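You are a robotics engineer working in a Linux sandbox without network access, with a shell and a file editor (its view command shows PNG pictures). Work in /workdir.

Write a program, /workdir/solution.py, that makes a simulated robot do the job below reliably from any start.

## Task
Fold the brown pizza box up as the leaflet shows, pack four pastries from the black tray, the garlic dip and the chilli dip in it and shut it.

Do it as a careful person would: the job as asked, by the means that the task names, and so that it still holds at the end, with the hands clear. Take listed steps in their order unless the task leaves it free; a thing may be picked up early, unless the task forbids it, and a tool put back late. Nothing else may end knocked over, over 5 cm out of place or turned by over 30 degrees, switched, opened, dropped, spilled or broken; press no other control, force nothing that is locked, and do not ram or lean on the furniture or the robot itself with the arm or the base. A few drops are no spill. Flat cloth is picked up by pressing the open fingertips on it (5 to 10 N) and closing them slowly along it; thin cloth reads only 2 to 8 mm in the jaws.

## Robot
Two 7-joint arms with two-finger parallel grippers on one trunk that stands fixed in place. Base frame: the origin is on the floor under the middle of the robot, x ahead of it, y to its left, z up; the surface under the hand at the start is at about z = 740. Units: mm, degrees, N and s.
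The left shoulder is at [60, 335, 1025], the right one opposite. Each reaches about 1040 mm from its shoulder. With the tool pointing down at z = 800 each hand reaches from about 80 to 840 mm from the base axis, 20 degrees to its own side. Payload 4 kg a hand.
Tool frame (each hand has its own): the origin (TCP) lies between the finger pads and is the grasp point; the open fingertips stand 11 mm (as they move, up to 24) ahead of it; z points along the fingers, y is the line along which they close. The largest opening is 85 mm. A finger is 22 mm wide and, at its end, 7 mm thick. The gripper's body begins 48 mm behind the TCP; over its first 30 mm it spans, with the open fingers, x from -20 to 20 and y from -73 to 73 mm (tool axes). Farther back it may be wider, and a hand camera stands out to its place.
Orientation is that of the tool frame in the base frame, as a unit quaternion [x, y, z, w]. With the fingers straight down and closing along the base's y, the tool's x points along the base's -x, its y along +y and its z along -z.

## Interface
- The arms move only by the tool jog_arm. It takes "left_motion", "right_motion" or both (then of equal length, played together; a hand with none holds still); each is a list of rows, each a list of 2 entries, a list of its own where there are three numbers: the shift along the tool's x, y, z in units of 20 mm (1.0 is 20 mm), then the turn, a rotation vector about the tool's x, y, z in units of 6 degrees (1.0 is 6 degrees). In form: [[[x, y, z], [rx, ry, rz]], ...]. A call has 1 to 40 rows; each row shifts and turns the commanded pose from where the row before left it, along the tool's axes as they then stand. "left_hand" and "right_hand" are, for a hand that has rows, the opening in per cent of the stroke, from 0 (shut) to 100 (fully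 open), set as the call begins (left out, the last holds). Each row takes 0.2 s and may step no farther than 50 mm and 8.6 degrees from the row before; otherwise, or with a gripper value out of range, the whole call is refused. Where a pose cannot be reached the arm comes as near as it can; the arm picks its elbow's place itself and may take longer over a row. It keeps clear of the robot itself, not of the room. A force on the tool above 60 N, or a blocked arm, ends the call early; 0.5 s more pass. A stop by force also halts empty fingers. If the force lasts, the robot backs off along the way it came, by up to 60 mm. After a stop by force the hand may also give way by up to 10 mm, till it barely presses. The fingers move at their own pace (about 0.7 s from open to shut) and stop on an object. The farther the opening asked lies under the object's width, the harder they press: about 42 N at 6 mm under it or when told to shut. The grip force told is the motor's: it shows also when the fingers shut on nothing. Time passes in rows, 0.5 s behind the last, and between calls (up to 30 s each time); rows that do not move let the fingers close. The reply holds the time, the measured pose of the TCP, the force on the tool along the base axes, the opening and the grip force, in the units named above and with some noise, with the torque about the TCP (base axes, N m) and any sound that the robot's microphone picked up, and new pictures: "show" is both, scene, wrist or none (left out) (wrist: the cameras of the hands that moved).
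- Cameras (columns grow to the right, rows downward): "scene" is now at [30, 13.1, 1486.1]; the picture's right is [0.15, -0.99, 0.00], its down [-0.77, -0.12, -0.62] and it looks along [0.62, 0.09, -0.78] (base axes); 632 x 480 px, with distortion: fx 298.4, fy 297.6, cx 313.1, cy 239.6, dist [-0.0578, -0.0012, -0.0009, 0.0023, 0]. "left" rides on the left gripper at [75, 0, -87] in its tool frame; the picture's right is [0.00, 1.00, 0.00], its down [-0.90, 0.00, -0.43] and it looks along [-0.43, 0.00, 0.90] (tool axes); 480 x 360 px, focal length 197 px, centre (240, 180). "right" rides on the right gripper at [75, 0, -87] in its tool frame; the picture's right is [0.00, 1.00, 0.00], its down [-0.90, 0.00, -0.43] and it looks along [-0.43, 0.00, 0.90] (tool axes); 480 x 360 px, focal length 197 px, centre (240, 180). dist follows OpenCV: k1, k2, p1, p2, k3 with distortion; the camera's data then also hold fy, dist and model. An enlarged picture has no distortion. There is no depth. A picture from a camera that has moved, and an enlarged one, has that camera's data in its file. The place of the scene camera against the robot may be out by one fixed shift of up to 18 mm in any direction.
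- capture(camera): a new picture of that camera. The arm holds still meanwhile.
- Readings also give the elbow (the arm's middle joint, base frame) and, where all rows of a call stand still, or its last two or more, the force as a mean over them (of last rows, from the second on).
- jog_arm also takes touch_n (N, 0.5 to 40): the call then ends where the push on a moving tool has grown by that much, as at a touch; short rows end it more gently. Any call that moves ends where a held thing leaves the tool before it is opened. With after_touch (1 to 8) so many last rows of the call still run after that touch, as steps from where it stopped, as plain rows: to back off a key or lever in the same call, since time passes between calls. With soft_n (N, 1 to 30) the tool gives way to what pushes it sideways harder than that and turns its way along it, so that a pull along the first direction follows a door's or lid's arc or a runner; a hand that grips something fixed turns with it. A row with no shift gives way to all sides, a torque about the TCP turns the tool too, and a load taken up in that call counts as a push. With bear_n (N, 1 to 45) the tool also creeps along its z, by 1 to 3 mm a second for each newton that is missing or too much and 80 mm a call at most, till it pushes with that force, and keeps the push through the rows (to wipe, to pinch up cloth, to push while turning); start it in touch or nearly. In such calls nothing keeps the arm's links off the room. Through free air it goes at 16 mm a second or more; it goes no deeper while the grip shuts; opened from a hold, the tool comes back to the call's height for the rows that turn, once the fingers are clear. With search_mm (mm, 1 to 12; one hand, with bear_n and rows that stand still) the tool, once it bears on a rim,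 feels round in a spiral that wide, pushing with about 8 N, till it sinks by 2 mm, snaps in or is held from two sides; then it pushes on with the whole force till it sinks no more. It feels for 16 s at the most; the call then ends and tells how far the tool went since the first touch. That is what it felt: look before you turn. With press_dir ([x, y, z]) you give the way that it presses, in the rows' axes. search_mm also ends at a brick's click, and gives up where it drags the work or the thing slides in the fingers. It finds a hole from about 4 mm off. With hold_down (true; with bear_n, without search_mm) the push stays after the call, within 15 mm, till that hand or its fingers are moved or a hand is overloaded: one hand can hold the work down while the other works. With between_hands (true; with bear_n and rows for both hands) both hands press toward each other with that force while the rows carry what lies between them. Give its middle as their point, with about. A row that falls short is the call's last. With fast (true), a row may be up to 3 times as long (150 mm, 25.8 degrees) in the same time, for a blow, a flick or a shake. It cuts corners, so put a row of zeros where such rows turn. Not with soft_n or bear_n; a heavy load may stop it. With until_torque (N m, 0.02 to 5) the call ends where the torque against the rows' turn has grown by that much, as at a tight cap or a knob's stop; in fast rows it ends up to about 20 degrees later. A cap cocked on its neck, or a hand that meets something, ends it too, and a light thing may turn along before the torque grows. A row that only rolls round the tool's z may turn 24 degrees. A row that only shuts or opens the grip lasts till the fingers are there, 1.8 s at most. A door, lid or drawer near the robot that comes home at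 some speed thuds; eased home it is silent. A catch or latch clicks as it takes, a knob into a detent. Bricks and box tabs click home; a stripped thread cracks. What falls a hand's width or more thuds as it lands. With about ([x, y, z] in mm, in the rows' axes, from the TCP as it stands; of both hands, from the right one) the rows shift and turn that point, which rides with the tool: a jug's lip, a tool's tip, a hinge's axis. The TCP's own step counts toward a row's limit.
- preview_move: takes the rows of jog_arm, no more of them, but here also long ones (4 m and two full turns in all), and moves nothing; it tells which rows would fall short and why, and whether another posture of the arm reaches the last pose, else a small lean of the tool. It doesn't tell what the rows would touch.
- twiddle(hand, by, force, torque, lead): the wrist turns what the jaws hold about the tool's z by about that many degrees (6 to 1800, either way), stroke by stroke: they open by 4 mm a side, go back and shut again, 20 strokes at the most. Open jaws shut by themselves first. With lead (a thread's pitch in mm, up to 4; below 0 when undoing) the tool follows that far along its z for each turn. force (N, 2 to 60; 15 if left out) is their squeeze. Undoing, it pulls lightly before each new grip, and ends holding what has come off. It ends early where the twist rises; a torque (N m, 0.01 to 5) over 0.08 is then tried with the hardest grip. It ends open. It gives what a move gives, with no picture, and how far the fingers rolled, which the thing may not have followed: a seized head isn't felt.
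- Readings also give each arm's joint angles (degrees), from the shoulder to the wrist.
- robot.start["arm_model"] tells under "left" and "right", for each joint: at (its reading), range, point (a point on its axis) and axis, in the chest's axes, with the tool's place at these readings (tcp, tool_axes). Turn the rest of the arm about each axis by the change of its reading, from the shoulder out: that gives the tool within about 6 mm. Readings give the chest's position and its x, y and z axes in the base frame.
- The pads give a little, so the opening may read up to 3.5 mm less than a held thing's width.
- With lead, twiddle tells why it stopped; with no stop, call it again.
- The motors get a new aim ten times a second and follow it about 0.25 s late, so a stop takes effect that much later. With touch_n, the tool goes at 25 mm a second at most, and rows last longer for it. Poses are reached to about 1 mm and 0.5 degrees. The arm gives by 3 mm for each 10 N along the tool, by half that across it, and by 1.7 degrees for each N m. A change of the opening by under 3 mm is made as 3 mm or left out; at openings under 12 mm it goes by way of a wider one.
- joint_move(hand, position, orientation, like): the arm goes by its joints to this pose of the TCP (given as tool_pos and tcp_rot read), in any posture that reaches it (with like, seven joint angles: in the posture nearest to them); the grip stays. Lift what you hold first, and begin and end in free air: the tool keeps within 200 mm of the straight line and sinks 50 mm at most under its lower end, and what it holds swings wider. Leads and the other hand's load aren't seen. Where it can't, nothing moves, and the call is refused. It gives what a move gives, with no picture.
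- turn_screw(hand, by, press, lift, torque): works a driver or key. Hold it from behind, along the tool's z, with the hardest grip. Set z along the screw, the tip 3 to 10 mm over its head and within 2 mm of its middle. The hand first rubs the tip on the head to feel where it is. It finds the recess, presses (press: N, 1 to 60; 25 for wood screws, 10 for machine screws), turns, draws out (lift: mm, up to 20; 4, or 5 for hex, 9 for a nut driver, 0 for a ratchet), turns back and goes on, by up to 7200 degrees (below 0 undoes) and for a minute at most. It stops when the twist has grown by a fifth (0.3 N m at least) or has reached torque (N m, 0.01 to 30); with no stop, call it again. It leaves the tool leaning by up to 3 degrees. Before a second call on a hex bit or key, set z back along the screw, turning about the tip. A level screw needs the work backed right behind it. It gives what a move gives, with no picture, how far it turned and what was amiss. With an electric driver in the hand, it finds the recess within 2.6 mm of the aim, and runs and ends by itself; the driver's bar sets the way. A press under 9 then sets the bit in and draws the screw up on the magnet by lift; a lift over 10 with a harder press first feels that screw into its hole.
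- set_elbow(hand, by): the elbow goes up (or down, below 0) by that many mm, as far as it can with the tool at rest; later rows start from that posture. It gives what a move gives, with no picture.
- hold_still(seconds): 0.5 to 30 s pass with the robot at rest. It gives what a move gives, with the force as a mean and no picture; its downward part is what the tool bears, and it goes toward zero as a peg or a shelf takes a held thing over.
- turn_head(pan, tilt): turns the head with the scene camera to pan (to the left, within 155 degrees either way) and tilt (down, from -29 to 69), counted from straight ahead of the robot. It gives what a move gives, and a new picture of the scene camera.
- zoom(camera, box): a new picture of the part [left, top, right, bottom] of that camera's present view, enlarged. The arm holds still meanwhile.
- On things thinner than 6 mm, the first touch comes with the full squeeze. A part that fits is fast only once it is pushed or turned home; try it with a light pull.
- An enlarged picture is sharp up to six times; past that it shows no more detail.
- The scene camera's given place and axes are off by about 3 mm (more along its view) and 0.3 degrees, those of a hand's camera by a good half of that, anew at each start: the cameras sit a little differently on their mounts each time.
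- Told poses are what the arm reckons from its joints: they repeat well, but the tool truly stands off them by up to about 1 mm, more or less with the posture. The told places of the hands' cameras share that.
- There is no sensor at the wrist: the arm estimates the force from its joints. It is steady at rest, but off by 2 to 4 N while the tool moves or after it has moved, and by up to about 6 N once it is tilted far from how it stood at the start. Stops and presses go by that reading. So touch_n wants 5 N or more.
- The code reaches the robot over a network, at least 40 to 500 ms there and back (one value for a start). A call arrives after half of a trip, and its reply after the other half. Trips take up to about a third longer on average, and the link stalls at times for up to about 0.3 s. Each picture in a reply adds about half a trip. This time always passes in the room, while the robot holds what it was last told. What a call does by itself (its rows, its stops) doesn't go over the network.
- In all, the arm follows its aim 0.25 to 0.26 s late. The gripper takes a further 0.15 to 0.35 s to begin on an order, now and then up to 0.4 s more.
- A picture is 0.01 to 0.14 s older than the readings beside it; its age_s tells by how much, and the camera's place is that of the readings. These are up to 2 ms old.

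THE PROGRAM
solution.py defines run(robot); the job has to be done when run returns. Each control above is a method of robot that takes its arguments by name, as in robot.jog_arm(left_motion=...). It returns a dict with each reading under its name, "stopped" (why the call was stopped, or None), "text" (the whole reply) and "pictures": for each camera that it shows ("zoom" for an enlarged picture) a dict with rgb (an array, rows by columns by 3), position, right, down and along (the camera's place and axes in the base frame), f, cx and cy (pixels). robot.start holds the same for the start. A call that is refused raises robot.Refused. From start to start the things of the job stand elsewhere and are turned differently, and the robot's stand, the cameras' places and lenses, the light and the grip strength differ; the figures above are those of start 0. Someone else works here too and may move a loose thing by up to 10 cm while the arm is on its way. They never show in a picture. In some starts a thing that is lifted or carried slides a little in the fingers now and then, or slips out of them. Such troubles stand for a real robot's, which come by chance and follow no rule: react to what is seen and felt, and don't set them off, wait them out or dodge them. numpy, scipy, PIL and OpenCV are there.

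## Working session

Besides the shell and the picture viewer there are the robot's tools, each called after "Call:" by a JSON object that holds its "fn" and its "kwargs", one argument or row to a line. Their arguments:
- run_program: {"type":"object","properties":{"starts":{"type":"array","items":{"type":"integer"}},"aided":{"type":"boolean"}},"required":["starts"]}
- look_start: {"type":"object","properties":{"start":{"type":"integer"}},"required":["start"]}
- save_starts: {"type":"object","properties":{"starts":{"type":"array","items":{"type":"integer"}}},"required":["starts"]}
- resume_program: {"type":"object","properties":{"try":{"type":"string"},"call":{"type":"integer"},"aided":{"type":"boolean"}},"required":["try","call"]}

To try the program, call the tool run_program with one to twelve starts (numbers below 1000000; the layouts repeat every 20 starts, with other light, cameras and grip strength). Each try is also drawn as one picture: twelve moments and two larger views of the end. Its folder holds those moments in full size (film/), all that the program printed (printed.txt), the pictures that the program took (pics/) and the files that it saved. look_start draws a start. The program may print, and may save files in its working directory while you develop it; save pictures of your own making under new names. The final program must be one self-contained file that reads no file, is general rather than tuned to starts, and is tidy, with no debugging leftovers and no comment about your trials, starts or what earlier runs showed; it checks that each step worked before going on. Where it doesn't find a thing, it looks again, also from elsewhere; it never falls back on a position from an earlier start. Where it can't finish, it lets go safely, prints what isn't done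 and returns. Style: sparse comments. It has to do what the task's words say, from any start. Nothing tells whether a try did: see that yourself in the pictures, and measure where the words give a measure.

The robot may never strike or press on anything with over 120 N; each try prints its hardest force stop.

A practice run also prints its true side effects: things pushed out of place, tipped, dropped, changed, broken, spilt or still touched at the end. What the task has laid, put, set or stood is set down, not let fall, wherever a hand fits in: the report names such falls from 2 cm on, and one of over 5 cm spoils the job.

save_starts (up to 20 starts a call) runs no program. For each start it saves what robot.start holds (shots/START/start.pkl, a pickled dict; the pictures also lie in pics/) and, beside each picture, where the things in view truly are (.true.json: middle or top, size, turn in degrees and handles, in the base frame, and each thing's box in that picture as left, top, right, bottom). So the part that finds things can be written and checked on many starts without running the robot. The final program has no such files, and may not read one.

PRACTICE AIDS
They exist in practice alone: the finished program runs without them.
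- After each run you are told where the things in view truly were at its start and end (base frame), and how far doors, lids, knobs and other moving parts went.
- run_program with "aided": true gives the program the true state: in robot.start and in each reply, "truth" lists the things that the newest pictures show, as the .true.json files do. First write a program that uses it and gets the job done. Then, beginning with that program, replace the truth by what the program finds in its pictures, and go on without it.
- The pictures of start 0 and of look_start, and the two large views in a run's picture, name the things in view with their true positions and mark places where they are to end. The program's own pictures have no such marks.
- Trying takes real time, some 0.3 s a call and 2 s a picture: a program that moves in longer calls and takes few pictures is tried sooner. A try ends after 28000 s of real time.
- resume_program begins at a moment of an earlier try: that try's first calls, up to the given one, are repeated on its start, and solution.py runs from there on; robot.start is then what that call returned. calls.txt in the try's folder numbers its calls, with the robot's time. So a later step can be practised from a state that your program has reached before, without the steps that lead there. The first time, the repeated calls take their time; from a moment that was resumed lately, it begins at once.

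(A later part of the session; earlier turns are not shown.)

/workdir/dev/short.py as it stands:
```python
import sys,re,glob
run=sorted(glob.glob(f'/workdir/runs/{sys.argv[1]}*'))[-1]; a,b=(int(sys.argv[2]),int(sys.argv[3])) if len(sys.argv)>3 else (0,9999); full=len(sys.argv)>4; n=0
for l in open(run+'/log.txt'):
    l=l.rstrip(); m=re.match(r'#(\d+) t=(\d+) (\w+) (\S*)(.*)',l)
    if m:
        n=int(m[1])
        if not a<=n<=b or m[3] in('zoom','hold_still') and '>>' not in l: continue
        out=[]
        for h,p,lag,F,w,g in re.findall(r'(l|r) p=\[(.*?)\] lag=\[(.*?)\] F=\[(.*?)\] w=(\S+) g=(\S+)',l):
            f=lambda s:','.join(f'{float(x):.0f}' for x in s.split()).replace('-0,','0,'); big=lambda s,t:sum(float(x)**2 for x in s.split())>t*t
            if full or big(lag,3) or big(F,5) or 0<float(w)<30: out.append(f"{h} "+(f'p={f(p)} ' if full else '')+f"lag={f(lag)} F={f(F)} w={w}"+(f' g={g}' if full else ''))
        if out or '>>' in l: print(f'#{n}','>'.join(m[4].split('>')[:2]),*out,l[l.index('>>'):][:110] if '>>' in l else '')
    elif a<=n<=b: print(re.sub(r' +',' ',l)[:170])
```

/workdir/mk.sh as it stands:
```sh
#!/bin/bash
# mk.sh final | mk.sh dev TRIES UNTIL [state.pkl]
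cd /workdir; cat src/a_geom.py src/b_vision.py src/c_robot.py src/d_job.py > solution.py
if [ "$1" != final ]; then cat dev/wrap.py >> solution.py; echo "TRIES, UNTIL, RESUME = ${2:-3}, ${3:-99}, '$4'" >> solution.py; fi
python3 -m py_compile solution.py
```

```bash
cd /workdir; python3 dev/short.py 070 110 175 | cut -c1-200
```

```text
#110 front_wall:1176>raise_front:1148 r lag=4,3,20 F=0,-1,36 w=85.8 
 LOC [510.2 -23.5],-1.0 moved=6 score=0.58 err=[1.2 0.5],0.0 tilt=0 Rs=87 Ls=84 Rbe=84 Lbe=86 fw=10 wt=5 iw=4
#113 front_wall:1176>raise_front:1156 l lag=1,-2,8 F=0,1,10 w=0.0 
#114 front_wall:1176>raise_front:1157 l lag=0,-1,4 F=0,1,4 w=0.0 
#115 front_wall:1176>raise_front:1159 l lag=0,-2,4 F=0,0,6 w=0.0 
#116 front_wall:1176>raise_front:1159 l lag=0,-2,8 F=-1,3,13 w=0.0 
#117 front_wall:1176>raise_front:1159 l lag=1,-5,6 F=1,-3,7 w=0.0 
#118 front_wall:1176>raise_front:1159 l lag=0,-6,5 F=2,-5,9 w=0.0 
 LOC [509.8 -23.2],-0.7 moved=1 score=0.40 err=[0.8 0.8],0.2 tilt=0 Rfe=87 Lfe=87 fw=49 wt=52 iw=29
 LOC [509.8 -23. ],-0.7 moved=0 score=0.59 err=[0.8 1. ],0.2 tilt=0 Rs=90 Rfe=87 Lfe=87 fw=49 wt=52 iw=29
#127 front_wall:1178>hold:909 r lag=3,3,20 F=-2,-1,37 w=85.8 
#132 front_wall:1187 l lag=0,1,-1 F=0,0,-0 w=9.1 
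 EST Rs=90 Ls=90 Rfe=90 Lfe=90 Rbe=86 Lbe=86 fw=90 wt=88 iw=92 clicks 0 edge 350.0
=== 5 lock the tabs from call 134
 LOC [511.2 -29.2],-0.8 moved=7 score=0.79 err=[1.2 0.8],0.2 tilt=0 Rs=90 Rfe=90 Lfe=90 fw=90 wt=76 iw=103
#138 lock_front:1207 l lag=2,-2,14 F=-2,1,23 w=0.0 >> heard: click, click
#141 lock_front:1207 l lag=3,-2,16 F=-2,1,23 w=0.0 
 EST Rs=90 Ls=90 Rfe=90 Lfe=90 Rbe=86 Lbe=86 fw=90 wt=88 iw=92 clicks 2 edge 350.0
```

```bash
cd /workdir; cp -r src src_v4; ./mk.sh dev 4 99
```

```text
(no output)
```

Call:
{"fn": "run_program", "kwargs": {
  "starts": [220,221,222,223,224,225,226,227,228,229],
  "aided": true
}}

```text
start 220: the program ran to its end; ended at 982 s after 384 calls; force stops 0; side effects: none; picture: runs/071_start220/film.png
truly, at the start (base frame, mm): brown pizza box middle [574.0, 121.0, 741.0], turned 174.0 degrees; pastry middle [722.0, 479.0, 755.0], turned 80.0 degrees; brown pizza box inside top [573.0, 120.0, 743.0], turned 174.0 degrees; pastry middle [587.0, 491.0, 755.0], turned 86.0 degrees; pastry middle [655.0, 485.0, 755.0], turned 83.0 degrees; pastry middle [519.0, 498.0, 755.0], turned 89.0 degrees; garlic dip middle [555.0, -332.0, 756.0], turned 104.0 degrees; chilli dip middle [643.0, -310.0, 756.0], turned 104.0 degrees; brown pizza box right lid wing middle [436.0, -79.0, 741.0], turned to 0.0 degrees (shut 90.0, open 0.0); brown pizza box right back ear middle [437.0, 28.0, 741.0], turned to 0.0 degrees (shut 90.0, open 0.0); brown pizza box lid middle [553.0, -87.0, 741.0], turned to 0.0 degrees (shut 90.0, open 0.0); brown pizza box back wall middle [563.0, 14.0, 741.0], turned to -0.0 degrees (shut 90.0, open 0.0); black tray middle [621.0, 488.0, 745.0], turned 85.0 degrees; brown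 pizza box right side middle [447.0, 134.0, 741.0], turned to 0.0 degrees (shut 90.0, open 0.0); brown pizza box lid flap middle [543.0, -184.0, 741.0], turned to 0.0 degrees (shut 90.0, open 0.0); brown pizza box left lid wing middle [669.0, -102.0, 741.0], turned to 0.0 degrees (shut 90.0, open 0.0)
truly, at the end (base frame, mm): brown pizza box middle [504.0, 102.0, 741.0], turned -178.0 degrees; pastry middle [449.0, 68.0, 754.0], turned 1.0 degrees; brown pizza box inside top [504.0, 100.0, 743.0], turned -178.0 degrees; pastry middle [449.0, 126.0, 754.0], turned 91.0 degrees; pastry middle [501.0, 129.0, 754.0], turned 91.0 degrees; pastry middle [551.0, 128.0, 754.0], turned 91.0 degrees; brown pizza box wall top middle [501.0, 181.0, 793.0], turned to 75.3 degrees (shut 90.0, open 0.0); white tray middle [599.0, -321.0, 745.0], turned 104.0 degrees; brown pizza box front wall middle [501.0, 184.0, 767.0], turned to 89.6 degrees (shut 90.0, open 0.0); brown pizza box inner wall middle [501.0, 177.0, 769.0], turned to 103.6 degrees (shut 90.0, open 0.0); brown pizza box lid flap middle [501.0, 173.0, 765.0], turned to 87.2 degrees (shut 90.0, open 0.0); brown pizza box lid middle [504.0, 97.0, 789.0], turned to 92.9 degrees (shut 90.0, open 0.0); black tray middle [621.0, 488.0, 745.0], turned 85.0 degrees; brown pizza box left lid wing middle [598.0, 102.0, 770.0], turned to 97.1 degrees (shut 90.0, open 0.0); brown pizza box right lid wing middle [409.0, 96.0, 770.0], turned to 95.2 degrees (shut 90.0, open 0.0); brown pizza box left side middle [605.0, 106.0, 767.0], turned to 89.6 degrees (shut 90.0, open 0.0)
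truly, parts that move: brown pizza box right lid wing turns from 90 (shut) to 0 (open) degrees: 0 at the start, -0.3 to 160.4 on the way, 95.2 at the end; brown pizza box right back ear turns from 90 (shut) to 0 (open) degrees: 0 at the start, -62 to 147.3 on the way, 89.6 at the end; brown pizza box lid turns from 90 (shut) to 0 (open) degrees: 0 at the start, -1.5 to 92.9 on the way, 92.9 at the end; brown pizza box back wall turns from 90 (shut) to 0 (open) degrees: -0 at the start, -0 to 91.1 on the way, 89.5 at the end; brown pizza box right side turns from 90 (shut) to 0 (open) degrees: 0 at the start, 0 to 156.3 on the way, 89.5 at the end; brown pizza box lid flap turns from 90 (shut) to 0 (open) degrees: 0 at the start, -0.3 to 119 on the way, 87.2 at the end; brown pizza box left lid wing turns from 90 (shut) to 0 (open) degrees: 0 at the start, 0 to 164.1 on the way, 97.1 at the end; brown pizza box left back ear turns from 90 (shut) to 0 (open) degrees: 0 at the start, -66.2 to 145.8 on the way, 90.3 at the end
TROUBLE #143 the tabs have not clicked ['lock_front:1211']
TROUBLE #154 the tabs have not clicked ['lock_front:1211']
TROUBLE #165 the tabs have not clicked ['lock_front:1211']
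DONE 980.7

start 221: the program ran to its end; ended at 830 s after 377 calls; force stops 0; side effects: pz roll3 broken; picture: runs/071_start221/film.png
truly, at the start (base frame, mm): brown pizza box middle [455.0, -43.0, 741.0], turned -179.0 degrees; pastry middle [435.0, 349.0, 755.0], turned -111.0 degrees; brown pizza box inside top [455.0, -45.0, 743.0], turned -179.0 degrees; pastry middle [631.0, 293.0, 755.0], turned -102.0 degrees; pastry middle [566.0, 312.0, 755.0], turned -105.0 degrees; pastry middle [500.0, 330.0, 755.0], turned -108.0 degrees; garlic dip middle [498.0, -479.0, 756.0], turned 131.0 degrees; chilli dip middle [566.0, -419.0, 756.0], turned 131.0 degrees; brown pizza box back wall middle [457.0, -151.0, 741.0], turned to -0.0 degrees (shut 90.0, open 0.0); brown pizza box left back ear middle [583.0, -149.0, 741.0], turned to 0.0 degrees (shut 90.0, open 0.0); brown pizza box lid middle [458.0, -253.0, 741.0], turned to 0.0 degrees (shut 90.0, open 0.0); brown pizza box left lid wing middle [574.0, -255.0, 741.0], turned to 0.0 degrees (shut 90.0, open 0.0); box leaflet middle [742.0, -75.0, 873.0], turned -84.0 degrees; brown pizza box inner wall middle [454.0, 121.0, 741.0], turned to -0.0 degrees (shut 90.0, open 0.0); black tray middle [533.0, 321.0, 745.0], turned -106.0 degrees; brown pizza box left side middle [583.0, -42.0, 741.0], turned to 0.0 degrees (shut 90.0, open 0.0)
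truly, at the end (base frame, mm): brown pizza box middle [446.0, -39.0, 741.0], turned -179.0 degrees; pastry middle [389.0, -70.0, 754.0], turned 180.0 degrees; brown pizza box inside top [446.0, -40.0, 743.0], turned -179.0 degrees; pastry middle [394.0, -10.0, 754.0], turned -90.0 degrees; pastry middle [444.0, -11.0, 754.0], turned -90.0 degrees; pastry middle [494.0, -11.0, 754.0], turned -90.0 degrees; brown pizza box wall top middle [445.0, 40.0, 793.0], turned to 85.5 degrees (shut 90.0, open 0.0); white tray middle [532.0, -449.0, 745.0], turned 131.0 degrees; brown pizza box front wall middle [445.0, 43.0, 767.0], turned to 89.4 degrees (shut 90.0, open 0.0); brown pizza box inner wall middle [445.0, 36.0, 768.0], turned to 93.6 degrees (shut 90.0, open 0.0); brown pizza box lid flap middle [445.0, 32.0, 772.0], turned to 87.3 degrees (shut 90.0, open 0.0); black tray middle [533.0, 321.0, 745.0], turned -106.0 degrees; brown pizza box lid middle [446.0, -46.0, 793.0], turned to 92.3 degrees (shut 90.0, open 0.0); brown pizza box right lid wing middle [351.0, -44.0, 773.0], turned to 96.0 degrees (shut 90.0, open 0.0); brown pizza box left lid wing middle [540.0, -41.0, 773.0], turned to 98.8 degrees (shut 90.0, open 0.0); brown pizza box right side middle [344.0, -40.0, 767.0], turned to 89.6 degrees (shut 90.0, open 0.0)
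truly, parts that move: brown pizza box back wall turns from 90 (shut) to 0 (open) degrees: -0 at the start, -0.1 to 90.7 on the way, 87.5 at the end; brown pizza box left back ear turns from 90 (shut) to 0 (open) degrees: 0 at the start, -66.7 to 148.1 on the way, 89.4 at the end; brown pizza box lid turns from 90 (shut) to 0 (open) degrees: 0 at the start, -0.9 to 92.3 on the way, 92.3 at the end; brown pizza box left lid wing turns from 90 (shut) to 0 (open) degrees: 0 at the start, 0 to 166.4 on the way, 98.8 at the end; brown pizza box inner wall turns from 90 (shut) to 0 (open) degrees: -0 at the start, -0 to 109.5 on the way, 93.6 at the end; brown pizza box left side turns from 90 (shut) to 0 (open) degrees: 0 at the start, 0 to 157.2 on the way, 89.4 at the end; brown pizza box lid flap turns from 90 (shut) to 0 (open) degrees: 0 at the start, 0 to 119.4 on the way, 87.3 at the end; brown pizza box right back ear turns from 90 (shut) to 0 (open) degrees: 0 at the start, -57 to 147.2 on the way, 89.4 at the end
TROUBLE #278 nothing is between the fingers ['pack:1568', 'take:1518', 'grip_lightly:1441']
TROUBLE #289 nothing is between the fingers ['pack:1568', 'take:1518', 'grip_lightly:1441']
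DONE 829.4

start 222: the program ran to its end; ended at 1066 s after 436 calls; force stops 0; side effects: none; picture: runs/071_start222/film.png
truly, at the start (base frame, mm): brown pizza box middle [448.0, -27.0, 741.0], turned -180.0 degrees; pastry middle [636.0, 313.0, 755.0], turned -76.0 degrees; brown pizza box inside top [448.0, -28.0, 743.0], turned -180.0 degrees; pastry middle [569.0, 300.0, 755.0], turned -79.0 degrees; pastry middle [502.0, 288.0, 755.0], turned -82.0 degrees; pastry middle [435.0, 276.0, 755.0], turned -85.0 degrees; garlic dip middle [561.0, -423.0, 756.0], turned 97.0 degrees; chilli dip middle [650.0, -411.0, 756.0], turned 97.0 degrees; brown pizza box left back ear middle [576.0, -133.0, 741.0], turned to 0.0 degrees (shut 90.0, open 0.0); brown pizza box back wall middle [449.0, -134.0, 741.0], turned to -0.0 degrees (shut 90.0, open 0.0); brown pizza box left lid wing middle [566.0, -239.0, 741.0], turned to 0.0 degrees (shut 90.0, open 0.0); black tray middle [535.0, 294.0, 745.0], turned -80.0 degrees; brown pizza box lid middle [449.0, -236.0, 741.0], turned to 0.0 degrees (shut 90.0, open 0.0); brown pizza box inner wall middle [448.0, 138.0, 741.0], turned to -0.0 degrees (shut 90.0, open 0.0); brown pizza box left side middle [576.0, -26.0, 741.0], turned to 0.0 degrees (shut 90.0, open 0.0); brown pizza box wall top middle [448.0, 109.0, 741.0], turned to -0.0 degrees (shut 90.0, open 0.0)
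truly, at the end (base frame, mm): brown pizza box middle [468.0, -33.0, 741.0], turned 179.0 degrees; pastry middle [408.0, -67.0, 754.0], turned -2.0 degrees; brown pizza box inside top [468.0, -35.0, 743.0], turned 179.0 degrees; pastry middle [416.0, -9.0, 754.0], turned -92.0 degrees; pastry middle [466.0, -7.0, 754.0], turned -92.0 degrees; pastry middle [519.0, -12.0, 754.0], turned -92.0 degrees; brown pizza box wall top middle [469.0, 45.0, 793.0], turned to 82.4 degrees (shut 90.0, open 0.0); brown pizza box front wall middle [469.0, 49.0, 767.0], turned to 89.5 degrees (shut 90.0, open 0.0); brown pizza box inner wall middle [469.0, 42.0, 768.0], turned to 96.7 degrees (shut 90.0, open 0.0); brown pizza box lid flap middle [469.0, 38.0, 769.0], turned to 89.9 degrees (shut 90.0, open 0.0); black tray middle [535.0, 294.0, 745.0], turned -80.0 degrees; white tray middle [606.0, -417.0, 745.0], turned 97.0 degrees; brown pizza box lid middle [468.0, -38.0, 792.0], turned to 90.4 degrees (shut 90.0, open 0.0); brown pizza box left lid wing middle [562.0, -36.0, 772.0], turned to 96.8 degrees (shut 90.0, open 0.0); brown pizza box right lid wing middle [372.0, -33.0, 772.0], turned to 95.2 degrees (shut 90.0, open 0.0); brown pizza box left side middle [569.0, -35.0, 767.0], turned to 89.3 degrees (shut 90.0, open 0.0)
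truly, parts that move: brown pizza box left back ear turns from 90 (shut) to 0 (open) degrees: 0 at the start, -68 to 146.5 on the way, 89.8 at the end; brown pizza box back wall turns from 90 (shut) to 0 (open) degrees: -0 at the start, -0 to 90.5 on the way, 90.3 at the end; brown pizza box left lid wing turns from 90 (shut) to 0 (open) degrees: 0 at the start, -0.4 to 163.1 on the way, 96.8 at the end; brown pizza box lid turns from 90 (shut) to 0 (open) degrees: 0 at the start, -1.9 to 90.4 on the way, 90.4 at the end; brown pizza box inner wall turns from 90 (shut) to 0 (open) degrees: -0 at the start, -0 to 109.2 on the way, 96.7 at the end; brown pizza box left side turns from 90 (shut) to 0 (open) degrees: 0 at the start, 0 to 157.6 on the way, 89.3 at the end; brown pizza box wall top turns from 90 (shut) to 0 (open) degrees: -0 at the start, -0.3 to 93.9 on the way, 82.4 at the end; brown pizza box lid flap turns from 90 (shut) to 0 (open) degrees: 0 at the start, 0 to 119.1 on the way, 89.9 at the end
TROUBLE #122 the front wall has not taken its creases ['front_wall:1176', 'raise_front:1168']
TROUBLE #267 the flap stands at 10 degrees ['lid_panel:1346', 'demand:894']
DONE 1065.3

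start 223: the program ran to its end; ended at 164 s after 90 calls; force stops 0; side effects: pz box left dust is still touched; picture: runs/071_start223/film.png
truly, at the start (base frame, mm): brown pizza box middle [456.0, 93.0, 741.0], turned 152.0 degrees; pastry middle [604.0, 424.0, 755.0], turned 80.0 degrees; brown pizza box inside top [455.0, 91.0, 743.0], turned 152.0 degrees; pastry middle [536.0, 430.0, 755.0], turned 83.0 degrees; pastry middle [469.0, 437.0, 755.0], turned 86.0 degrees; pastry middle [401.0, 443.0, 755.0], turned 89.0 degrees; garlic dip middle [578.0, -416.0, 756.0], turned 177.0 degrees; chilli dip middle [582.0, -326.0, 756.0], turned 177.0 degrees; black tray middle [503.0, 433.0, 745.0], turned 85.0 degrees; brown pizza box back wall middle [405.0, -2.0, 741.0], turned to -0.0 degrees (shut 90.0, open 0.0); brown pizza box lid middle [357.0, -92.0, 741.0], turned to -0.0 degrees (shut 90.0, open 0.0); brown pizza box right back ear middle [293.0, 58.0, 741.0], turned to 0.0 degrees (shut 90.0, open 0.0); brown pizza box right lid wing middle [253.0, -40.0, 741.0], turned to 0.0 degrees (shut 90.0, open 0.0); brown pizza box left back ear middle [518.0, -61.0, 741.0], turned to 0.0 degrees (shut 90.0, open 0.0); brown pizza box left lid wing middle [459.0, -149.0, 741.0], turned to 0.0 degrees (shut 90.0, open 0.0); brown pizza box inner wall middle [533.0, 238.0, 741.0], turned to -0.0 degrees (shut 90.0, open 0.0)
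truly, at the end (base frame, mm): brown pizza box middle [17.0, 310.0, 82.0], turned 49.0 degrees; pastry middle [605.0, 434.0, 755.0], turned 72.0 degrees; pastry middle [539.0, 450.0, 755.0], turned 75.0 degrees; pastry middle [472.0, 464.0, 755.0], turned 78.0 degrees; pastry middle [406.0, 479.0, 755.0], turned 81.0 degrees; garlic dip middle [578.0, -416.0, 756.0], turned 177.0 degrees; chilli dip middle [582.0, -326.0, 756.0], turned 177.0 degrees; black tray middle [506.0, 458.0, 745.0], turned 77.0 degrees; white tray middle [580.0, -371.0, 745.0], turned 177.0 degrees; box leaflet middle [796.0, 111.0, 873.0], turned -92.0 degrees
truly, parts that move: brown pizza box back wall turns from 90 (shut) to 0 (open) degrees: -0 at the start, -0 to -0 on the way, 0 at the end; brown pizza box lid turns from 90 (shut) to 0 (open) degrees: -0 at the start, -0 to -0 on the way, 0 at the end; brown pizza box right back ear turns from 90 (shut) to 0 (open) degrees: 0 at the start, 0 to 0 on the way, 0 at the end; brown pizza box right lid wing turns from 90 (shut) to 0 (open) degrees: 0 at the start, 0 to 0 on the way, -0 at the end; brown pizza box left back ear turns from 90 (shut) to 0 (open) degrees: 0 at the start, 0 to 0 on the way, 0 at the end; brown pizza box left lid wing turns from 90 (shut) to 0 (open) degrees: 0 at the start, 0 to 0 on the way, 0 at the end; brown pizza box inner wall turns from 90 (shut) to 0 (open) degrees: -0 at the start, -0 to 0.1 on the way, 0 at the end; brown pizza box lid flap turns from 90 (shut) to 0 (open) degrees: 0 at the start, 0 to 0 on the way, 0 at the end
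TROUBLE #54 the box keeps moving ['near_side:1056', 'lift_near_side:1038', 'pinch:917']
TROUBLE #63 the wall is not between the fingers ['near_side:1056', 'lift_near_side:1038', 'pinch:923']
TROUBLE #73 the wall is not between the fingers ['near_side:1056', 'lift_near_side:1038', 'pinch:923']
TROUBLE #85 the wall is not between the fingers ['near_side:1056', 'lift_near_side:1038', 'pinch:923']
FAILED fold the near side the wall is not between the fingers

start 224: the program ran to its end; ended at 966 s after 413 calls; force stops 0; side effects: pz roll1 broken; picture: runs/071_start224/film.png
truly, at the start (base frame, mm): brown pizza box middle [380.0, 108.0, 741.0], turned 177.0 degrees; pastry middle [428.0, 487.0, 755.0], turned 165.0 degrees; brown pizza box inside top [380.0, 106.0, 743.0], turned 177.0 degrees; pastry middle [443.0, 554.0, 755.0], turned 162.0 degrees; pastry middle [413.0, 421.0, 755.0], turned 168.0 degrees; pastry middle [398.0, 355.0, 755.0], turned 171.0 degrees; garlic dip middle [468.0, -324.0, 756.0], turned -17.0 degrees; chilli dip middle [442.0, -410.0, 756.0], turned -17.0 degrees; brown pizza box back wall middle [375.0, 0.0, 741.0], turned to -0.0 degrees (shut 90.0, open 0.0); brown pizza box lid middle [370.0, -102.0, 741.0], turned to 0.0 degrees (shut 90.0, open 0.0); brown pizza box left back ear middle [502.0, -5.0, 741.0], turned to 0.0 degrees (shut 90.0, open 0.0); brown pizza box right back ear middle [248.0, 7.0, 741.0], turned to 0.0 degrees (shut 90.0, open 0.0); brown pizza box left lid wing middle [486.0, -110.0, 741.0], turned to 0.0 degrees (shut 90.0, open 0.0); brown pizza box right lid wing middle [253.0, -99.0, 741.0], turned to 0.0 degrees (shut 90.0, open 0.0); brown pizza box lid flap middle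 [366.0, -199.0, 741.0], turned to 0.0 degrees (shut 90.0, open 0.0); black tray middle [421.0, 454.0, 745.0], turned 167.0 degrees
truly, at the end (base frame, mm): brown pizza box middle [484.0, 116.0, 741.0], turned 179.0 degrees; pastry middle [427.0, 88.0, 754.0], turned 180.0 degrees; pastry middle [433.0, 146.0, 754.0], turned -91.0 degrees; pastry middle [484.0, 145.0, 754.0], turned -92.0 degrees; pastry middle [535.0, 144.0, 754.0], turned -91.0 degrees; brown pizza box wall top middle [485.0, 195.0, 793.0], turned to 83.8 degrees (shut 90.0, open 0.0); white tray middle [455.0, -367.0, 745.0], turned -17.0 degrees; brown pizza box front wall middle [485.0, 198.0, 767.0], turned to 89.5 degrees (shut 90.0, open 0.0); brown pizza box inner wall middle [485.0, 191.0, 768.0], turned to 95.3 degrees (shut 90.0, open 0.0); brown pizza box lid flap middle [485.0, 188.0, 766.0], turned to 88.7 degrees (shut 90.0, open 0.0); black tray middle [421.0, 454.0, 745.0], turned 167.0 degrees; brown pizza box lid middle [484.0, 112.0, 790.0], turned to 91.5 degrees (shut 90.0, open 0.0); brown pizza box left lid wing middle [580.0, 113.0, 770.0], turned to 95.4 degrees (shut 90.0, open 0.0); brown pizza box right lid wing middle [389.0, 115.0, 770.0], turned to 95.8 degrees (shut 90.0, open 0.0); brown pizza box left side middle [586.0, 115.0, 767.0], turned to 89.4 degrees (shut 90.0, open 0.0); brown pizza box right side middle [383.0, 117.0, 767.0], turned to 89.4 degrees (shut 90.0, open 0.0)
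truly, parts that move: brown pizza box back wall turns from 90 (shut) to 0 (open) degrees: -0 at the start, -0 to 91.1 on the way, 90.3 at the end; brown pizza box lid turns from 90 (shut) to 0 (open) degrees: 0 at the start, -1.4 to 91.5 on the way, 91.5 at the end; brown pizza box left back ear turns from 90 (shut) to 0 (open) degrees: 0 at the start, -63 to 151.4 on the way, 89.8 at the end; brown pizza box right back ear turns from 90 (shut) to 0 (open) degrees: 0 at the start, -63.6 to 149.7 on the way, 89.8 at the end; brown pizza box left lid wing turns from 90 (shut) to 0 (open) degrees: 0 at the start, 0 to 161.1 on the way, 95.4 at the end; brown pizza box right lid wing turns from 90 (shut) to 0 (open) degrees: 0 at the start, 0 to 161.5 on the way, 95.8 at the end; brown pizza box lid flap turns from 90 (shut) to 0 (open) degrees: 0 at the start, 0 to 121 on the way, 88.7 at the end; brown pizza box left side turns from 90 (shut) to 0 (open) degrees: 0 at the start, 0 to 156 on the way, 89.4 at the end
TROUBLE #119 the front wall has not taken its creases ['front_wall:1176', 'raise_front:1168']
TROUBLE #287 nothing is between the fingers ['pack:1568', 'take:1518', 'grip_lightly:1441']
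TROUBLE #318 nothing is between the fingers ['pack:1568', 'take:1518', 'grip_lightly:1441']
DONE 965.8

start 225: the program ran to its end; ended at 917 s after 349 calls; force stops 0; side effects: none; picture: runs/071_start225/film.png
truly, at the start (base frame, mm): brown pizza box middle [531.0, 106.0, 741.0], turned 179.0 degrees; pastry middle [530.0, 489.0, 755.0], turned -123.0 degrees; brown pizza box inside top [531.0, 104.0, 743.0], turned 179.0 degrees; pastry middle [590.0, 458.0, 755.0], turned -120.0 degrees; pastry middle [710.0, 395.0, 755.0], turned -114.0 degrees; pastry middle [650.0, 426.0, 755.0], turned -117.0 degrees; garlic dip middle [652.0, -370.0, 756.0], turned -105.0 degrees; chilli dip middle [565.0, -347.0, 756.0], turned -105.0 degrees; brown pizza box right lid wing middle [411.0, -104.0, 741.0], turned to 0.0 degrees (shut 90.0, open 0.0); brown pizza box lid middle [527.0, -103.0, 741.0], turned to 0.0 degrees (shut 90.0, open 0.0); brown pizza box inner wall middle [534.0, 271.0, 741.0], turned to -0.0 degrees (shut 90.0, open 0.0); brown pizza box right back ear middle [402.0, 2.0, 741.0], turned to 0.0 degrees (shut 90.0, open 0.0); brown pizza box right front ear middle [406.0, 216.0, 741.0], turned to -0.0 degrees (shut 90.0, open 0.0); brown pizza box lid flap middle [525.0, -201.0, 741.0], turned to 0.0 degrees (shut 90.0, open 0.0); brown pizza box wall top middle [533.0, 242.0, 741.0], turned to -0.0 degrees (shut 90.0, open 0.0); brown pizza box back wall middle [529.0, -1.0, 741.0], turned to -0.0 degrees (shut 90.0, open 0.0)
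truly, at the end (base frame, mm): brown pizza box middle [504.0, 111.0, 741.0], turned -179.0 degrees; pastry middle [448.0, 78.0, 754.0], turned -180.0 degrees; brown pizza box inside top [504.0, 109.0, 743.0], turned -179.0 degrees; pastry middle [452.0, 137.0, 754.0], turned -89.0 degrees; pastry middle [502.0, 141.0, 754.0], turned -90.0 degrees; pastry middle [553.0, 138.0, 754.0], turned -90.0 degrees; brown pizza box wall top middle [502.0, 189.0, 793.0], turned to 81.0 degrees (shut 90.0, open 0.0); brown pizza box front wall middle [502.0, 192.0, 767.0], turned to 89.5 degrees (shut 90.0, open 0.0); brown pizza box inner wall middle [502.0, 185.0, 768.0], turned to 98.1 degrees (shut 90.0, open 0.0); brown pizza box lid flap middle [502.0, 181.0, 771.0], turned to 87.0 degrees (shut 90.0, open 0.0); white tray middle [608.0, -359.0, 745.0], turned -105.0 degrees; black tray middle [620.0, 442.0, 745.0], turned -118.0 degrees; brown pizza box lid middle [504.0, 103.0, 792.0], turned to 92.7 degrees (shut 90.0, open 0.0); brown pizza box left lid wing middle [598.0, 109.0, 773.0], turned to 98.3 degrees (shut 90.0, open 0.0); brown pizza box right lid wing middle [409.0, 105.0, 773.0], turned to 97.3 degrees (shut 90.0, open 0.0); brown pizza box left side middle [605.0, 113.0, 767.0], turned to 89.7 degrees (shut 90.0, open 0.0)
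truly, parts that move: brown pizza box right lid wing turns from 90 (shut) to 0 (open) degrees: 0 at the start, -0.3 to 163.6 on the way, 97.3 at the end; brown pizza box lid turns from 90 (shut) to 0 (open) degrees: 0 at the start, -1.1 to 92.7 on the way, 92.7 at the end; brown pizza box inner wall turns from 90 (shut) to 0 (open) degrees: -0 at the start, -0 to 109.3 on the way, 98.1 at the end; brown pizza box right back ear turns from 90 (shut) to 0 (open) degrees: 0 at the start, -63.6 to 151.7 on the way, 89.5 at the end; brown pizza box right front ear turns from 90 (shut) to 0 (open) degrees: -0 at the start, -65.7 to 124.7 on the way, 89.6 at the end; brown pizza box lid flap turns from 90 (shut) to 0 (open) degrees: 0 at the start, 0 to 121.5 on the way, 87 at the end; brown pizza box wall top turns from 90 (shut) to 0 (open) degrees: -0 at the start, -0.2 to 90.5 on the way, 81 at the end; brown pizza box back wall turns from 90 (shut) to 0 (open) degrees: -0 at the start, -0 to 90.9 on the way, 87.6 at the end
DONE 915.8

start 226: the program ran to its end; ended at 935 s after 378 calls; force stops 0; side effects: none; picture: runs/071_start226/film.png
truly, at the start (base frame, mm): brown pizza box middle [531.0, 15.0, 741.0], turned -168.0 degrees; pastry middle [595.0, 334.0, 755.0], turned 61.0 degrees; brown pizza box inside top [531.0, 13.0, 743.0], turned -168.0 degrees; pastry middle [534.0, 365.0, 755.0], turned 64.0 degrees; pastry middle [474.0, 396.0, 755.0], turned 67.0 degrees; pastry middle [655.0, 303.0, 755.0], turned 58.0 degrees; garlic dip middle [607.0, -493.0, 756.0], turned -136.0 degrees; chilli dip middle [544.0, -428.0, 756.0], turned -136.0 degrees; brown pizza box lid middle [573.0, -190.0, 741.0], turned to 0.0 degrees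 (shut 90.0, open 0.0); brown pizza box right lid wing middle [459.0, -217.0, 741.0], turned to 0.0 degrees (shut 90.0, open 0.0); brown pizza box back wall middle [552.0, -90.0, 741.0], turned to -0.0 degrees (shut 90.0, open 0.0); brown pizza box right back ear middle [428.0, -115.0, 741.0], turned to 0.0 degrees (shut 90.0, open 0.0); brown pizza box lid flap middle [592.0, -286.0, 741.0], turned to 0.0 degrees (shut 90.0, open 0.0); brown pizza box inner wall middle [498.0, 176.0, 741.0], turned to -0.0 degrees (shut 90.0, open 0.0); brown pizza box wall top middle [504.0, 148.0, 741.0], turned to -0.0 degrees (shut 90.0, open 0.0); brown pizza box front wall middle [509.0, 120.0, 741.0], turned to -0.0 degrees (shut 90.0, open 0.0)
truly, at the end (base frame, mm): brown pizza box middle [503.0, -2.0, 741.0], turned -180.0 degrees; pastry middle [450.0, -36.0, 754.0], turned 0.0 degrees; brown pizza box inside top [503.0, -4.0, 743.0], turned -180.0 degrees; pastry middle [452.0, 24.0, 754.0], turned 89.0 degrees; pastry middle [502.0, 26.0, 754.0], turned 89.0 degrees; pastry middle [552.0, 25.0, 754.0], turned 89.0 degrees; garlic dip middle [552.0, -44.0, 755.0], turned -44.0 degrees; brown pizza box wall top middle [503.0, 76.0, 793.0], turned to 86.8 degrees (shut 90.0, open 0.0); white tray middle [575.0, -461.0, 745.0], turned -136.0 degrees; brown pizza box front wall middle [503.0, 79.0, 767.0], turned to 89.4 degrees (shut 90.0, open 0.0); brown pizza box inner wall middle [503.0, 72.0, 768.0], turned to 92.4 degrees (shut 90.0, open 0.0); brown pizza box lid flap middle [503.0, 69.0, 766.0], turned to 87.8 degrees (shut 90.0, open 0.0); black tray middle [564.0, 350.0, 745.0], turned 63.0 degrees; brown pizza box lid middle [503.0, -8.0, 790.0], turned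 to 92.3 degrees (shut 90.0, open 0.0); brown pizza box right lid wing middle [409.0, -6.0, 770.0], turned to 96.8 degrees (shut 90.0, open 0.0); brown pizza box left lid wing middle [597.0, -5.0, 770.0], turned to 99.0 degrees (shut 90.0, open 0.0)
truly, parts that move: brown pizza box lid turns from 90 (shut) to 0 (open) degrees: 0 at the start, -1.1 to 92.3 on the way, 92.3 at the end; brown pizza box right lid wing turns from 90 (shut) to 0 (open) degrees: 0 at the start, -0.1 to 162.9 on the way, 96.8 at the end; brown pizza box back wall turns from 90 (shut) to 0 (open) degrees: -0 at the start, -0 to 90.6 on the way, 89.7 at the end; brown pizza box right back ear turns from 90 (shut) to 0 (open) degrees: 0 at the start, -55.5 to 146.5 on the way, 89.6 at the end; brown pizza box lid flap turns from 90 (shut) to 0 (open) degrees: 0 at the start, 0 to 118.8 on the way, 87.8 at the end; brown pizza box inner wall turns from 90 (shut) to 0 (open) degrees: -0 at the start, -0 to 109.3 on the way, 92.4 at the end; brown pizza box wall top turns from 90 (shut) to 0 (open) degrees: -0 at the start, -0.1 to 97.3 on the way, 86.8 at the end; brown pizza box front wall turns from 90 (shut) to 0 (open) degrees: -0 at the start, -1.8 to 91.3 on the way, 89.4 at the end
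TROUBLE #323 stopped in row 2 (right hand): the force on the tool changed by as much as was asked; the commanded pose now lies on the row's line, as far along as t ['pack:1578', 'set_down:1444', 'move:679']
DONE 934.1

start 227: the program ran to its end; ended at 859 s after 386 calls; force stops 0; side effects: none; picture: runs/071_start227/film.png
truly, at the start (base frame, mm): brown pizza box middle [550.0, 150.0, 741.0], turned -171.0 degrees; pastry middle [637.0, 494.0, 755.0], turned -68.0 degrees; brown pizza box inside top [550.0, 148.0, 743.0], turned -171.0 degrees; pastry middle [507.0, 453.0, 755.0], turned -74.0 degrees; pastry middle [443.0, 433.0, 755.0], turned -77.0 degrees; pastry middle [572.0, 473.0, 755.0], turned -71.0 degrees; garlic dip middle [603.0, -270.0, 756.0], turned 2.0 degrees; chilli dip middle [607.0, -360.0, 756.0], turned 2.0 degrees; brown pizza box right back ear middle [441.0, 25.0, 741.0], turned to 0.0 degrees (shut 90.0, open 0.0); brown pizza box right lid wing middle [467.0, -78.0, 741.0], turned to 0.0 degrees (shut 90.0, open 0.0); brown pizza box right side middle [424.0, 131.0, 741.0], turned to 0.0 degrees (shut 90.0, open 0.0); brown pizza box back wall middle [567.0, 44.0, 741.0], turned to -0.0 degrees (shut 90.0, open 0.0); brown pizza box lid middle [582.0, -57.0, 741.0], turned to 0.0 degrees (shut 90.0, open 0.0); brown pizza box right front ear middle [408.0, 237.0, 741.0], turned to -0.0 degrees (shut 90.0, open 0.0); black tray middle [540.0, 463.0, 745.0], turned -72.0 degrees; brown pizza box inner wall middle [525.0, 313.0, 741.0], turned to -0.0 degrees (shut 90.0, open 0.0)
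truly, at the end (base frame, mm): brown pizza box middle [503.0, 133.0, 741.0], turned -178.0 degrees; pastry middle [447.0, 99.0, 754.0], turned 1.0 degrees; brown pizza box inside top [503.0, 131.0, 743.0], turned -178.0 degrees; pastry middle [451.0, 158.0, 754.0], turned -88.0 degrees; pastry middle [500.0, 162.0, 754.0], turned -88.0 degrees; pastry middle [553.0, 161.0, 754.0], turned -88.0 degrees; brown pizza box wall top middle [500.0, 211.0, 794.0], turned to 73.9 degrees (shut 90.0, open 0.0); white tray middle [605.0, -315.0, 745.0], turned 2.0 degrees; brown pizza box front wall middle [500.0, 214.0, 767.0], turned to 89.7 degrees (shut 90.0, open 0.0); brown pizza box inner wall middle [501.0, 207.0, 769.0], turned to 105.0 degrees (shut 90.0, open 0.0); brown pizza box lid flap middle [501.0, 203.0, 765.0], turned to 85.0 degrees (shut 90.0, open 0.0); black tray middle [540.0, 463.0, 745.0], turned -72.0 degrees; brown pizza box lid middle [503.0, 126.0, 789.0], turned to 94.8 degrees (shut 90.0, open 0.0); brown pizza box left side middle [605.0, 136.0, 767.0], turned to 89.7 degrees (shut 90.0, open 0.0); brown pizza box left lid wing middle [598.0, 131.0, 770.0], turned to 98.2 degrees (shut 90.0, open 0.0); brown pizza box right side middle [402.0, 129.0, 767.0], turned to 89.7 degrees (shut 90.0, open 0.0)
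truly, parts that move: brown pizza box right back ear turns from 90 (shut) to 0 (open) degrees: 0 at the start, -63 to 149.3 on the way, 89.5 at the end; brown pizza box right lid wing turns from 90 (shut) to 0 (open) degrees: 0 at the start, 0 to 161.4 on the way, 95.7 at the end; brown pizza box right side turns from 90 (shut) to 0 (open) degrees: 0 at the start, 0 to 156.6 on the way, 89.7 at the end; brown pizza box back wall turns from 90 (shut) to 0 (open) degrees: -0 at the start, -0 to 91 on the way, 87.7 at the end; brown pizza box lid turns from 90 (shut) to 0 (open) degrees: 0 at the start, -2.2 to 94.8 on the way, 94.8 at the end; brown pizza box right front ear turns from 90 (shut) to 0 (open) degrees: -0 at the start, -64.8 to 126.9 on the way, 89.6 at the end; brown pizza box inner wall turns from 90 (shut) to 0 (open) degrees: -0 at the start, -0 to 110.1 on the way, 105 at the end; brown pizza box lid flap turns from 90 (shut) to 0 (open) degrees: 0 at the start, 0 to 110 on the way, 85 at the end
TROUBLE #143 the tabs have not clicked ['lock_front:1211']
TROUBLE #154 the tabs have not clicked ['lock_front:1211']
TROUBLE #165 the tabs have not clicked ['lock_front:1211']
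DONE 858.4

start 228: the program ran to its end; ended at 905 s after 351 calls; force stops 0; side effects: none; picture: runs/071_start228/film.png
truly, at the start (base frame, mm): brown pizza box middle [461.0, 86.0, 741.0], turned -178.0 degrees; pastry middle [567.0, 383.0, 755.0], turned -85.0 degrees; brown pizza box inside top [461.0, 84.0, 743.0], turned -178.0 degrees; pastry middle [635.0, 388.0, 755.0], turned -82.0 degrees; pastry middle [431.0, 373.0, 755.0], turned -91.0 degrees; pastry middle [499.0, 378.0, 755.0], turned -88.0 degrees; garlic dip middle [662.0, -343.0, 756.0], turned -107.0 degrees; chilli dip middle [576.0, -318.0, 756.0], turned -107.0 degrees; black tray middle [533.0, 380.0, 745.0], turned -86.0 degrees; brown pizza box inner wall middle [457.0, 250.0, 741.0], turned to -0.0 degrees (shut 90.0, open 0.0); brown pizza box wall top middle [458.0, 222.0, 741.0], turned to -0.0 degrees (shut 90.0, open 0.0); brown pizza box left front ear middle [585.0, 197.0, 741.0], turned to -0.0 degrees (shut 90.0, open 0.0); brown pizza box front wall middle [458.0, 193.0, 741.0], turned to -0.0 degrees (shut 90.0, open 0.0); brown pizza box right back ear middle [337.0, -24.0, 741.0], turned to 0.0 degrees (shut 90.0, open 0.0); brown pizza box back wall middle [464.0, -21.0, 741.0], turned to -0.0 degrees (shut 90.0, open 0.0); brown pizza box right lid wing middle [351.0, -130.0, 741.0], turned to 0.0 degrees (shut 90.0, open 0.0)
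truly, at the end (base frame, mm): brown pizza box middle [485.0, 97.0, 741.0], turned -179.0 degrees; pastry middle [432.0, 64.0, 754.0], turned -179.0 degrees; brown pizza box inside top [485.0, 95.0, 743.0], turned -179.0 degrees; pastry middle [431.0, 125.0, 754.0], turned -89.0 degrees; pastry middle [484.0, 125.0, 754.0], turned -89.0 degrees; pastry middle [534.0, 127.0, 754.0], turned -88.0 degrees; brown pizza box wall top middle [484.0, 175.0, 793.0], turned to 82.6 degrees (shut 90.0, open 0.0); black tray middle [533.0, 380.0, 745.0], turned -86.0 degrees; brown pizza box front wall middle [483.0, 179.0, 767.0], turned to 89.5 degrees (shut 90.0, open 0.0); brown pizza box inner wall middle [484.0, 171.0, 768.0], turned to 96.5 degrees (shut 90.0, open 0.0); brown pizza box lid flap middle [484.0, 167.0, 768.0], turned to 86.3 degrees (shut 90.0, open 0.0); white tray middle [619.0, -330.0, 745.0], turned -107.0 degrees; brown pizza box lid middle [485.0, 90.0, 791.0], turned to 93.4 degrees (shut 90.0, open 0.0); brown pizza box right lid wing middle [390.0, 91.0, 771.0], turned to 95.4 degrees (shut 90.0, open 0.0); brown pizza box left lid wing middle [579.0, 94.0, 772.0], turned to 98.0 degrees (shut 90.0, open 0.0); brown pizza box right side middle [383.0, 95.0, 767.0], turned to 90.0 degrees (shut 90.0, open 0.0)
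truly, parts that move: brown pizza box inner wall turns from 90 (shut) to 0 (open) degrees: -0 at the start, -0 to 109.3 on the way, 96.5 at the end; brown pizza box wall top turns from 90 (shut) to 0 (open) degrees: -0 at the start, -0 to 92.1 on the way, 82.6 at the end; brown pizza box left front ear turns from 90 (shut) to 0 (open) degrees: -0 at the start, -65 to 123.7 on the way, 89.6 at the end; brown pizza box front wall turns from 90 (shut) to 0 (open) degrees: -0 at the start, -1.9 to 90.5 on the way, 89.5 at the end; brown pizza box right back ear turns from 90 (shut) to 0 (open) degrees: 0 at the start, -63.4 to 148 on the way, 89.5 at the end; brown pizza box back wall turns from 90 (shut) to 0 (open) degrees: -0 at the start, -0 to 90.7 on the way, 87.6 at the end; brown pizza box right lid wing turns from 90 (shut) to 0 (open) degrees: 0 at the start, 0 to 160.7 on the way, 95.4 at the end; brown pizza box right side turns from 90 (shut) to 0 (open) degrees: 0 at the start, 0 to 156.7 on the way, 90 at the end
DONE 904.3

start 229: the program ran to its end; ended at 458 s after 167 calls; force stops 0; side effects: none; picture: runs/071_start229/film.png
truly, at the start (base frame, mm): brown pizza box middle [380.0, 114.0, 741.0], turned -178.0 degrees; pastry middle [503.0, 427.0, 755.0], turned -88.0 degrees; brown pizza box inside top [380.0, 112.0, 743.0], turned -178.0 degrees; pastry middle [299.0, 433.0, 755.0], turned -97.0 degrees; pastry middle [367.0, 431.0, 755.0], turned -94.0 degrees; pastry middle [435.0, 429.0, 755.0], turned -91.0 degrees; garlic dip middle [491.0, -279.0, 756.0], turned -47.0 degrees; chilli dip middle [426.0, -341.0, 756.0], turned -47.0 degrees; brown pizza box left back ear middle [511.0, 11.0, 741.0], turned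 to 0.0 degrees (shut 90.0, open 0.0); brown pizza box left lid wing middle [504.0, -95.0, 741.0], turned to 0.0 degrees (shut 90.0, open 0.0); brown pizza box back wall middle [384.0, 6.0, 741.0], turned to -0.0 degrees (shut 90.0, open 0.0); brown pizza box lid middle [388.0, -96.0, 741.0], turned to 0.0 degrees (shut 90.0, open 0.0); brown pizza box left side middle [507.0, 118.0, 741.0], turned to 0.0 degrees (shut 90.0, open 0.0); brown pizza box lid flap middle [391.0, -193.0, 741.0], turned to 0.0 degrees (shut 90.0, open 0.0); black tray middle [401.0, 430.0, 745.0], turned -92.0 degrees; box leaflet middle [712.0, 66.0, 873.0], turned -95.0 degrees
truly, at the end (base frame, mm): brown pizza box middle [483.0, 135.0, 742.0], turned -180.0 degrees; pastry middle [503.0, 427.0, 755.0], turned -88.0 degrees; brown pizza box inside top [483.0, 134.0, 743.0], turned -180.0 degrees; pastry middle [299.0, 433.0, 755.0], turned -97.0 degrees; pastry middle [367.0, 431.0, 755.0], turned -94.0 degrees; pastry middle [435.0, 429.0, 755.0], turned -91.0 degrees; garlic dip middle [491.0, -279.0, 756.0], turned -47.0 degrees; chilli dip middle [426.0, -341.0, 756.0], turned -47.0 degrees; brown pizza box lid flap middle [485.0, -172.0, 742.0], turned to 0.1 degrees (shut 90.0, open 0.0); brown pizza box inner wall middle [481.0, 300.0, 742.0], turned to 0.2 degrees (shut 90.0, open 0.0); brown pizza box lid middle [484.0, -74.0, 742.0], turned to -0.0 degrees (shut 90.0, open 0.0); brown pizza box wall top middle [481.0, 271.0, 742.0], turned to -0.2 degrees (shut 90.0, open 0.0); brown pizza box front wall middle [482.0, 243.0, 742.0], turned to -0.0 degrees (shut 90.0, open 0.0); black tray middle [401.0, 430.0, 745.0], turned -92.0 degrees; brown pizza box right front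 ear middle [405.0, 223.0, 770.0], turned to 70.3 degrees (shut 90.0, open 0.0); brown pizza box left front ear middle [560.0, 222.0, 772.0], turned to 73.8 degrees (shut 90.0, open 0.0)
truly, parts that move: brown pizza box left back ear turns from 90 (shut) to 0 (open) degrees: 0 at the start, -67.4 to 147.4 on the way, 85.4 at the end; brown pizza box left lid wing turns from 90 (shut) to 0 (open) degrees: 0 at the start, -0.7 to 0.1 on the way, 0.1 at the end; brown pizza box back wall turns from 90 (shut) to 0 (open) degrees: -0 at the start, -0.7 to 15.2 on the way, 0 at the end; brown pizza box lid turns from 90 (shut) to 0 (open) degrees: 0 at the start, -0.7 to 0.1 on the way, -0 at the end; brown pizza box left side turns from 90 (shut) to 0 (open) degrees: 0 at the start, 0 to 157.4 on the way, 79.9 at the end; brown pizza box lid flap turns from 90 (shut) to 0 (open) degrees: 0 at the start, 0 to 0.1 on the way, 0.1 at the end; brown pizza box right lid wing turns from 90 (shut) to 0 (open) degrees: 0 at the start, 0 to 1.4 on the way, 1.4 at the end; brown pizza box inner wall turns from 90 (shut) to 0 (open) degrees: -0 at the start, -0 to 1.1 on the way, 0.2 at the end
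TROUBLE #95 the far front ear stands at -26 degrees ['ears:1106', 'demand:894']
TROUBLE #121 the far front ear stands at -28 degrees ['ears:1106', 'demand:894']
TROUBLE #147 the far front ear stands at -28 degrees ['ears:1106', 'demand:894']
TROUBLE #163 the far front ear stands at -26 degrees ['ears:1106', 'demand:894']
FAILED fold the ears the far front ear stands at -26 degrees
```

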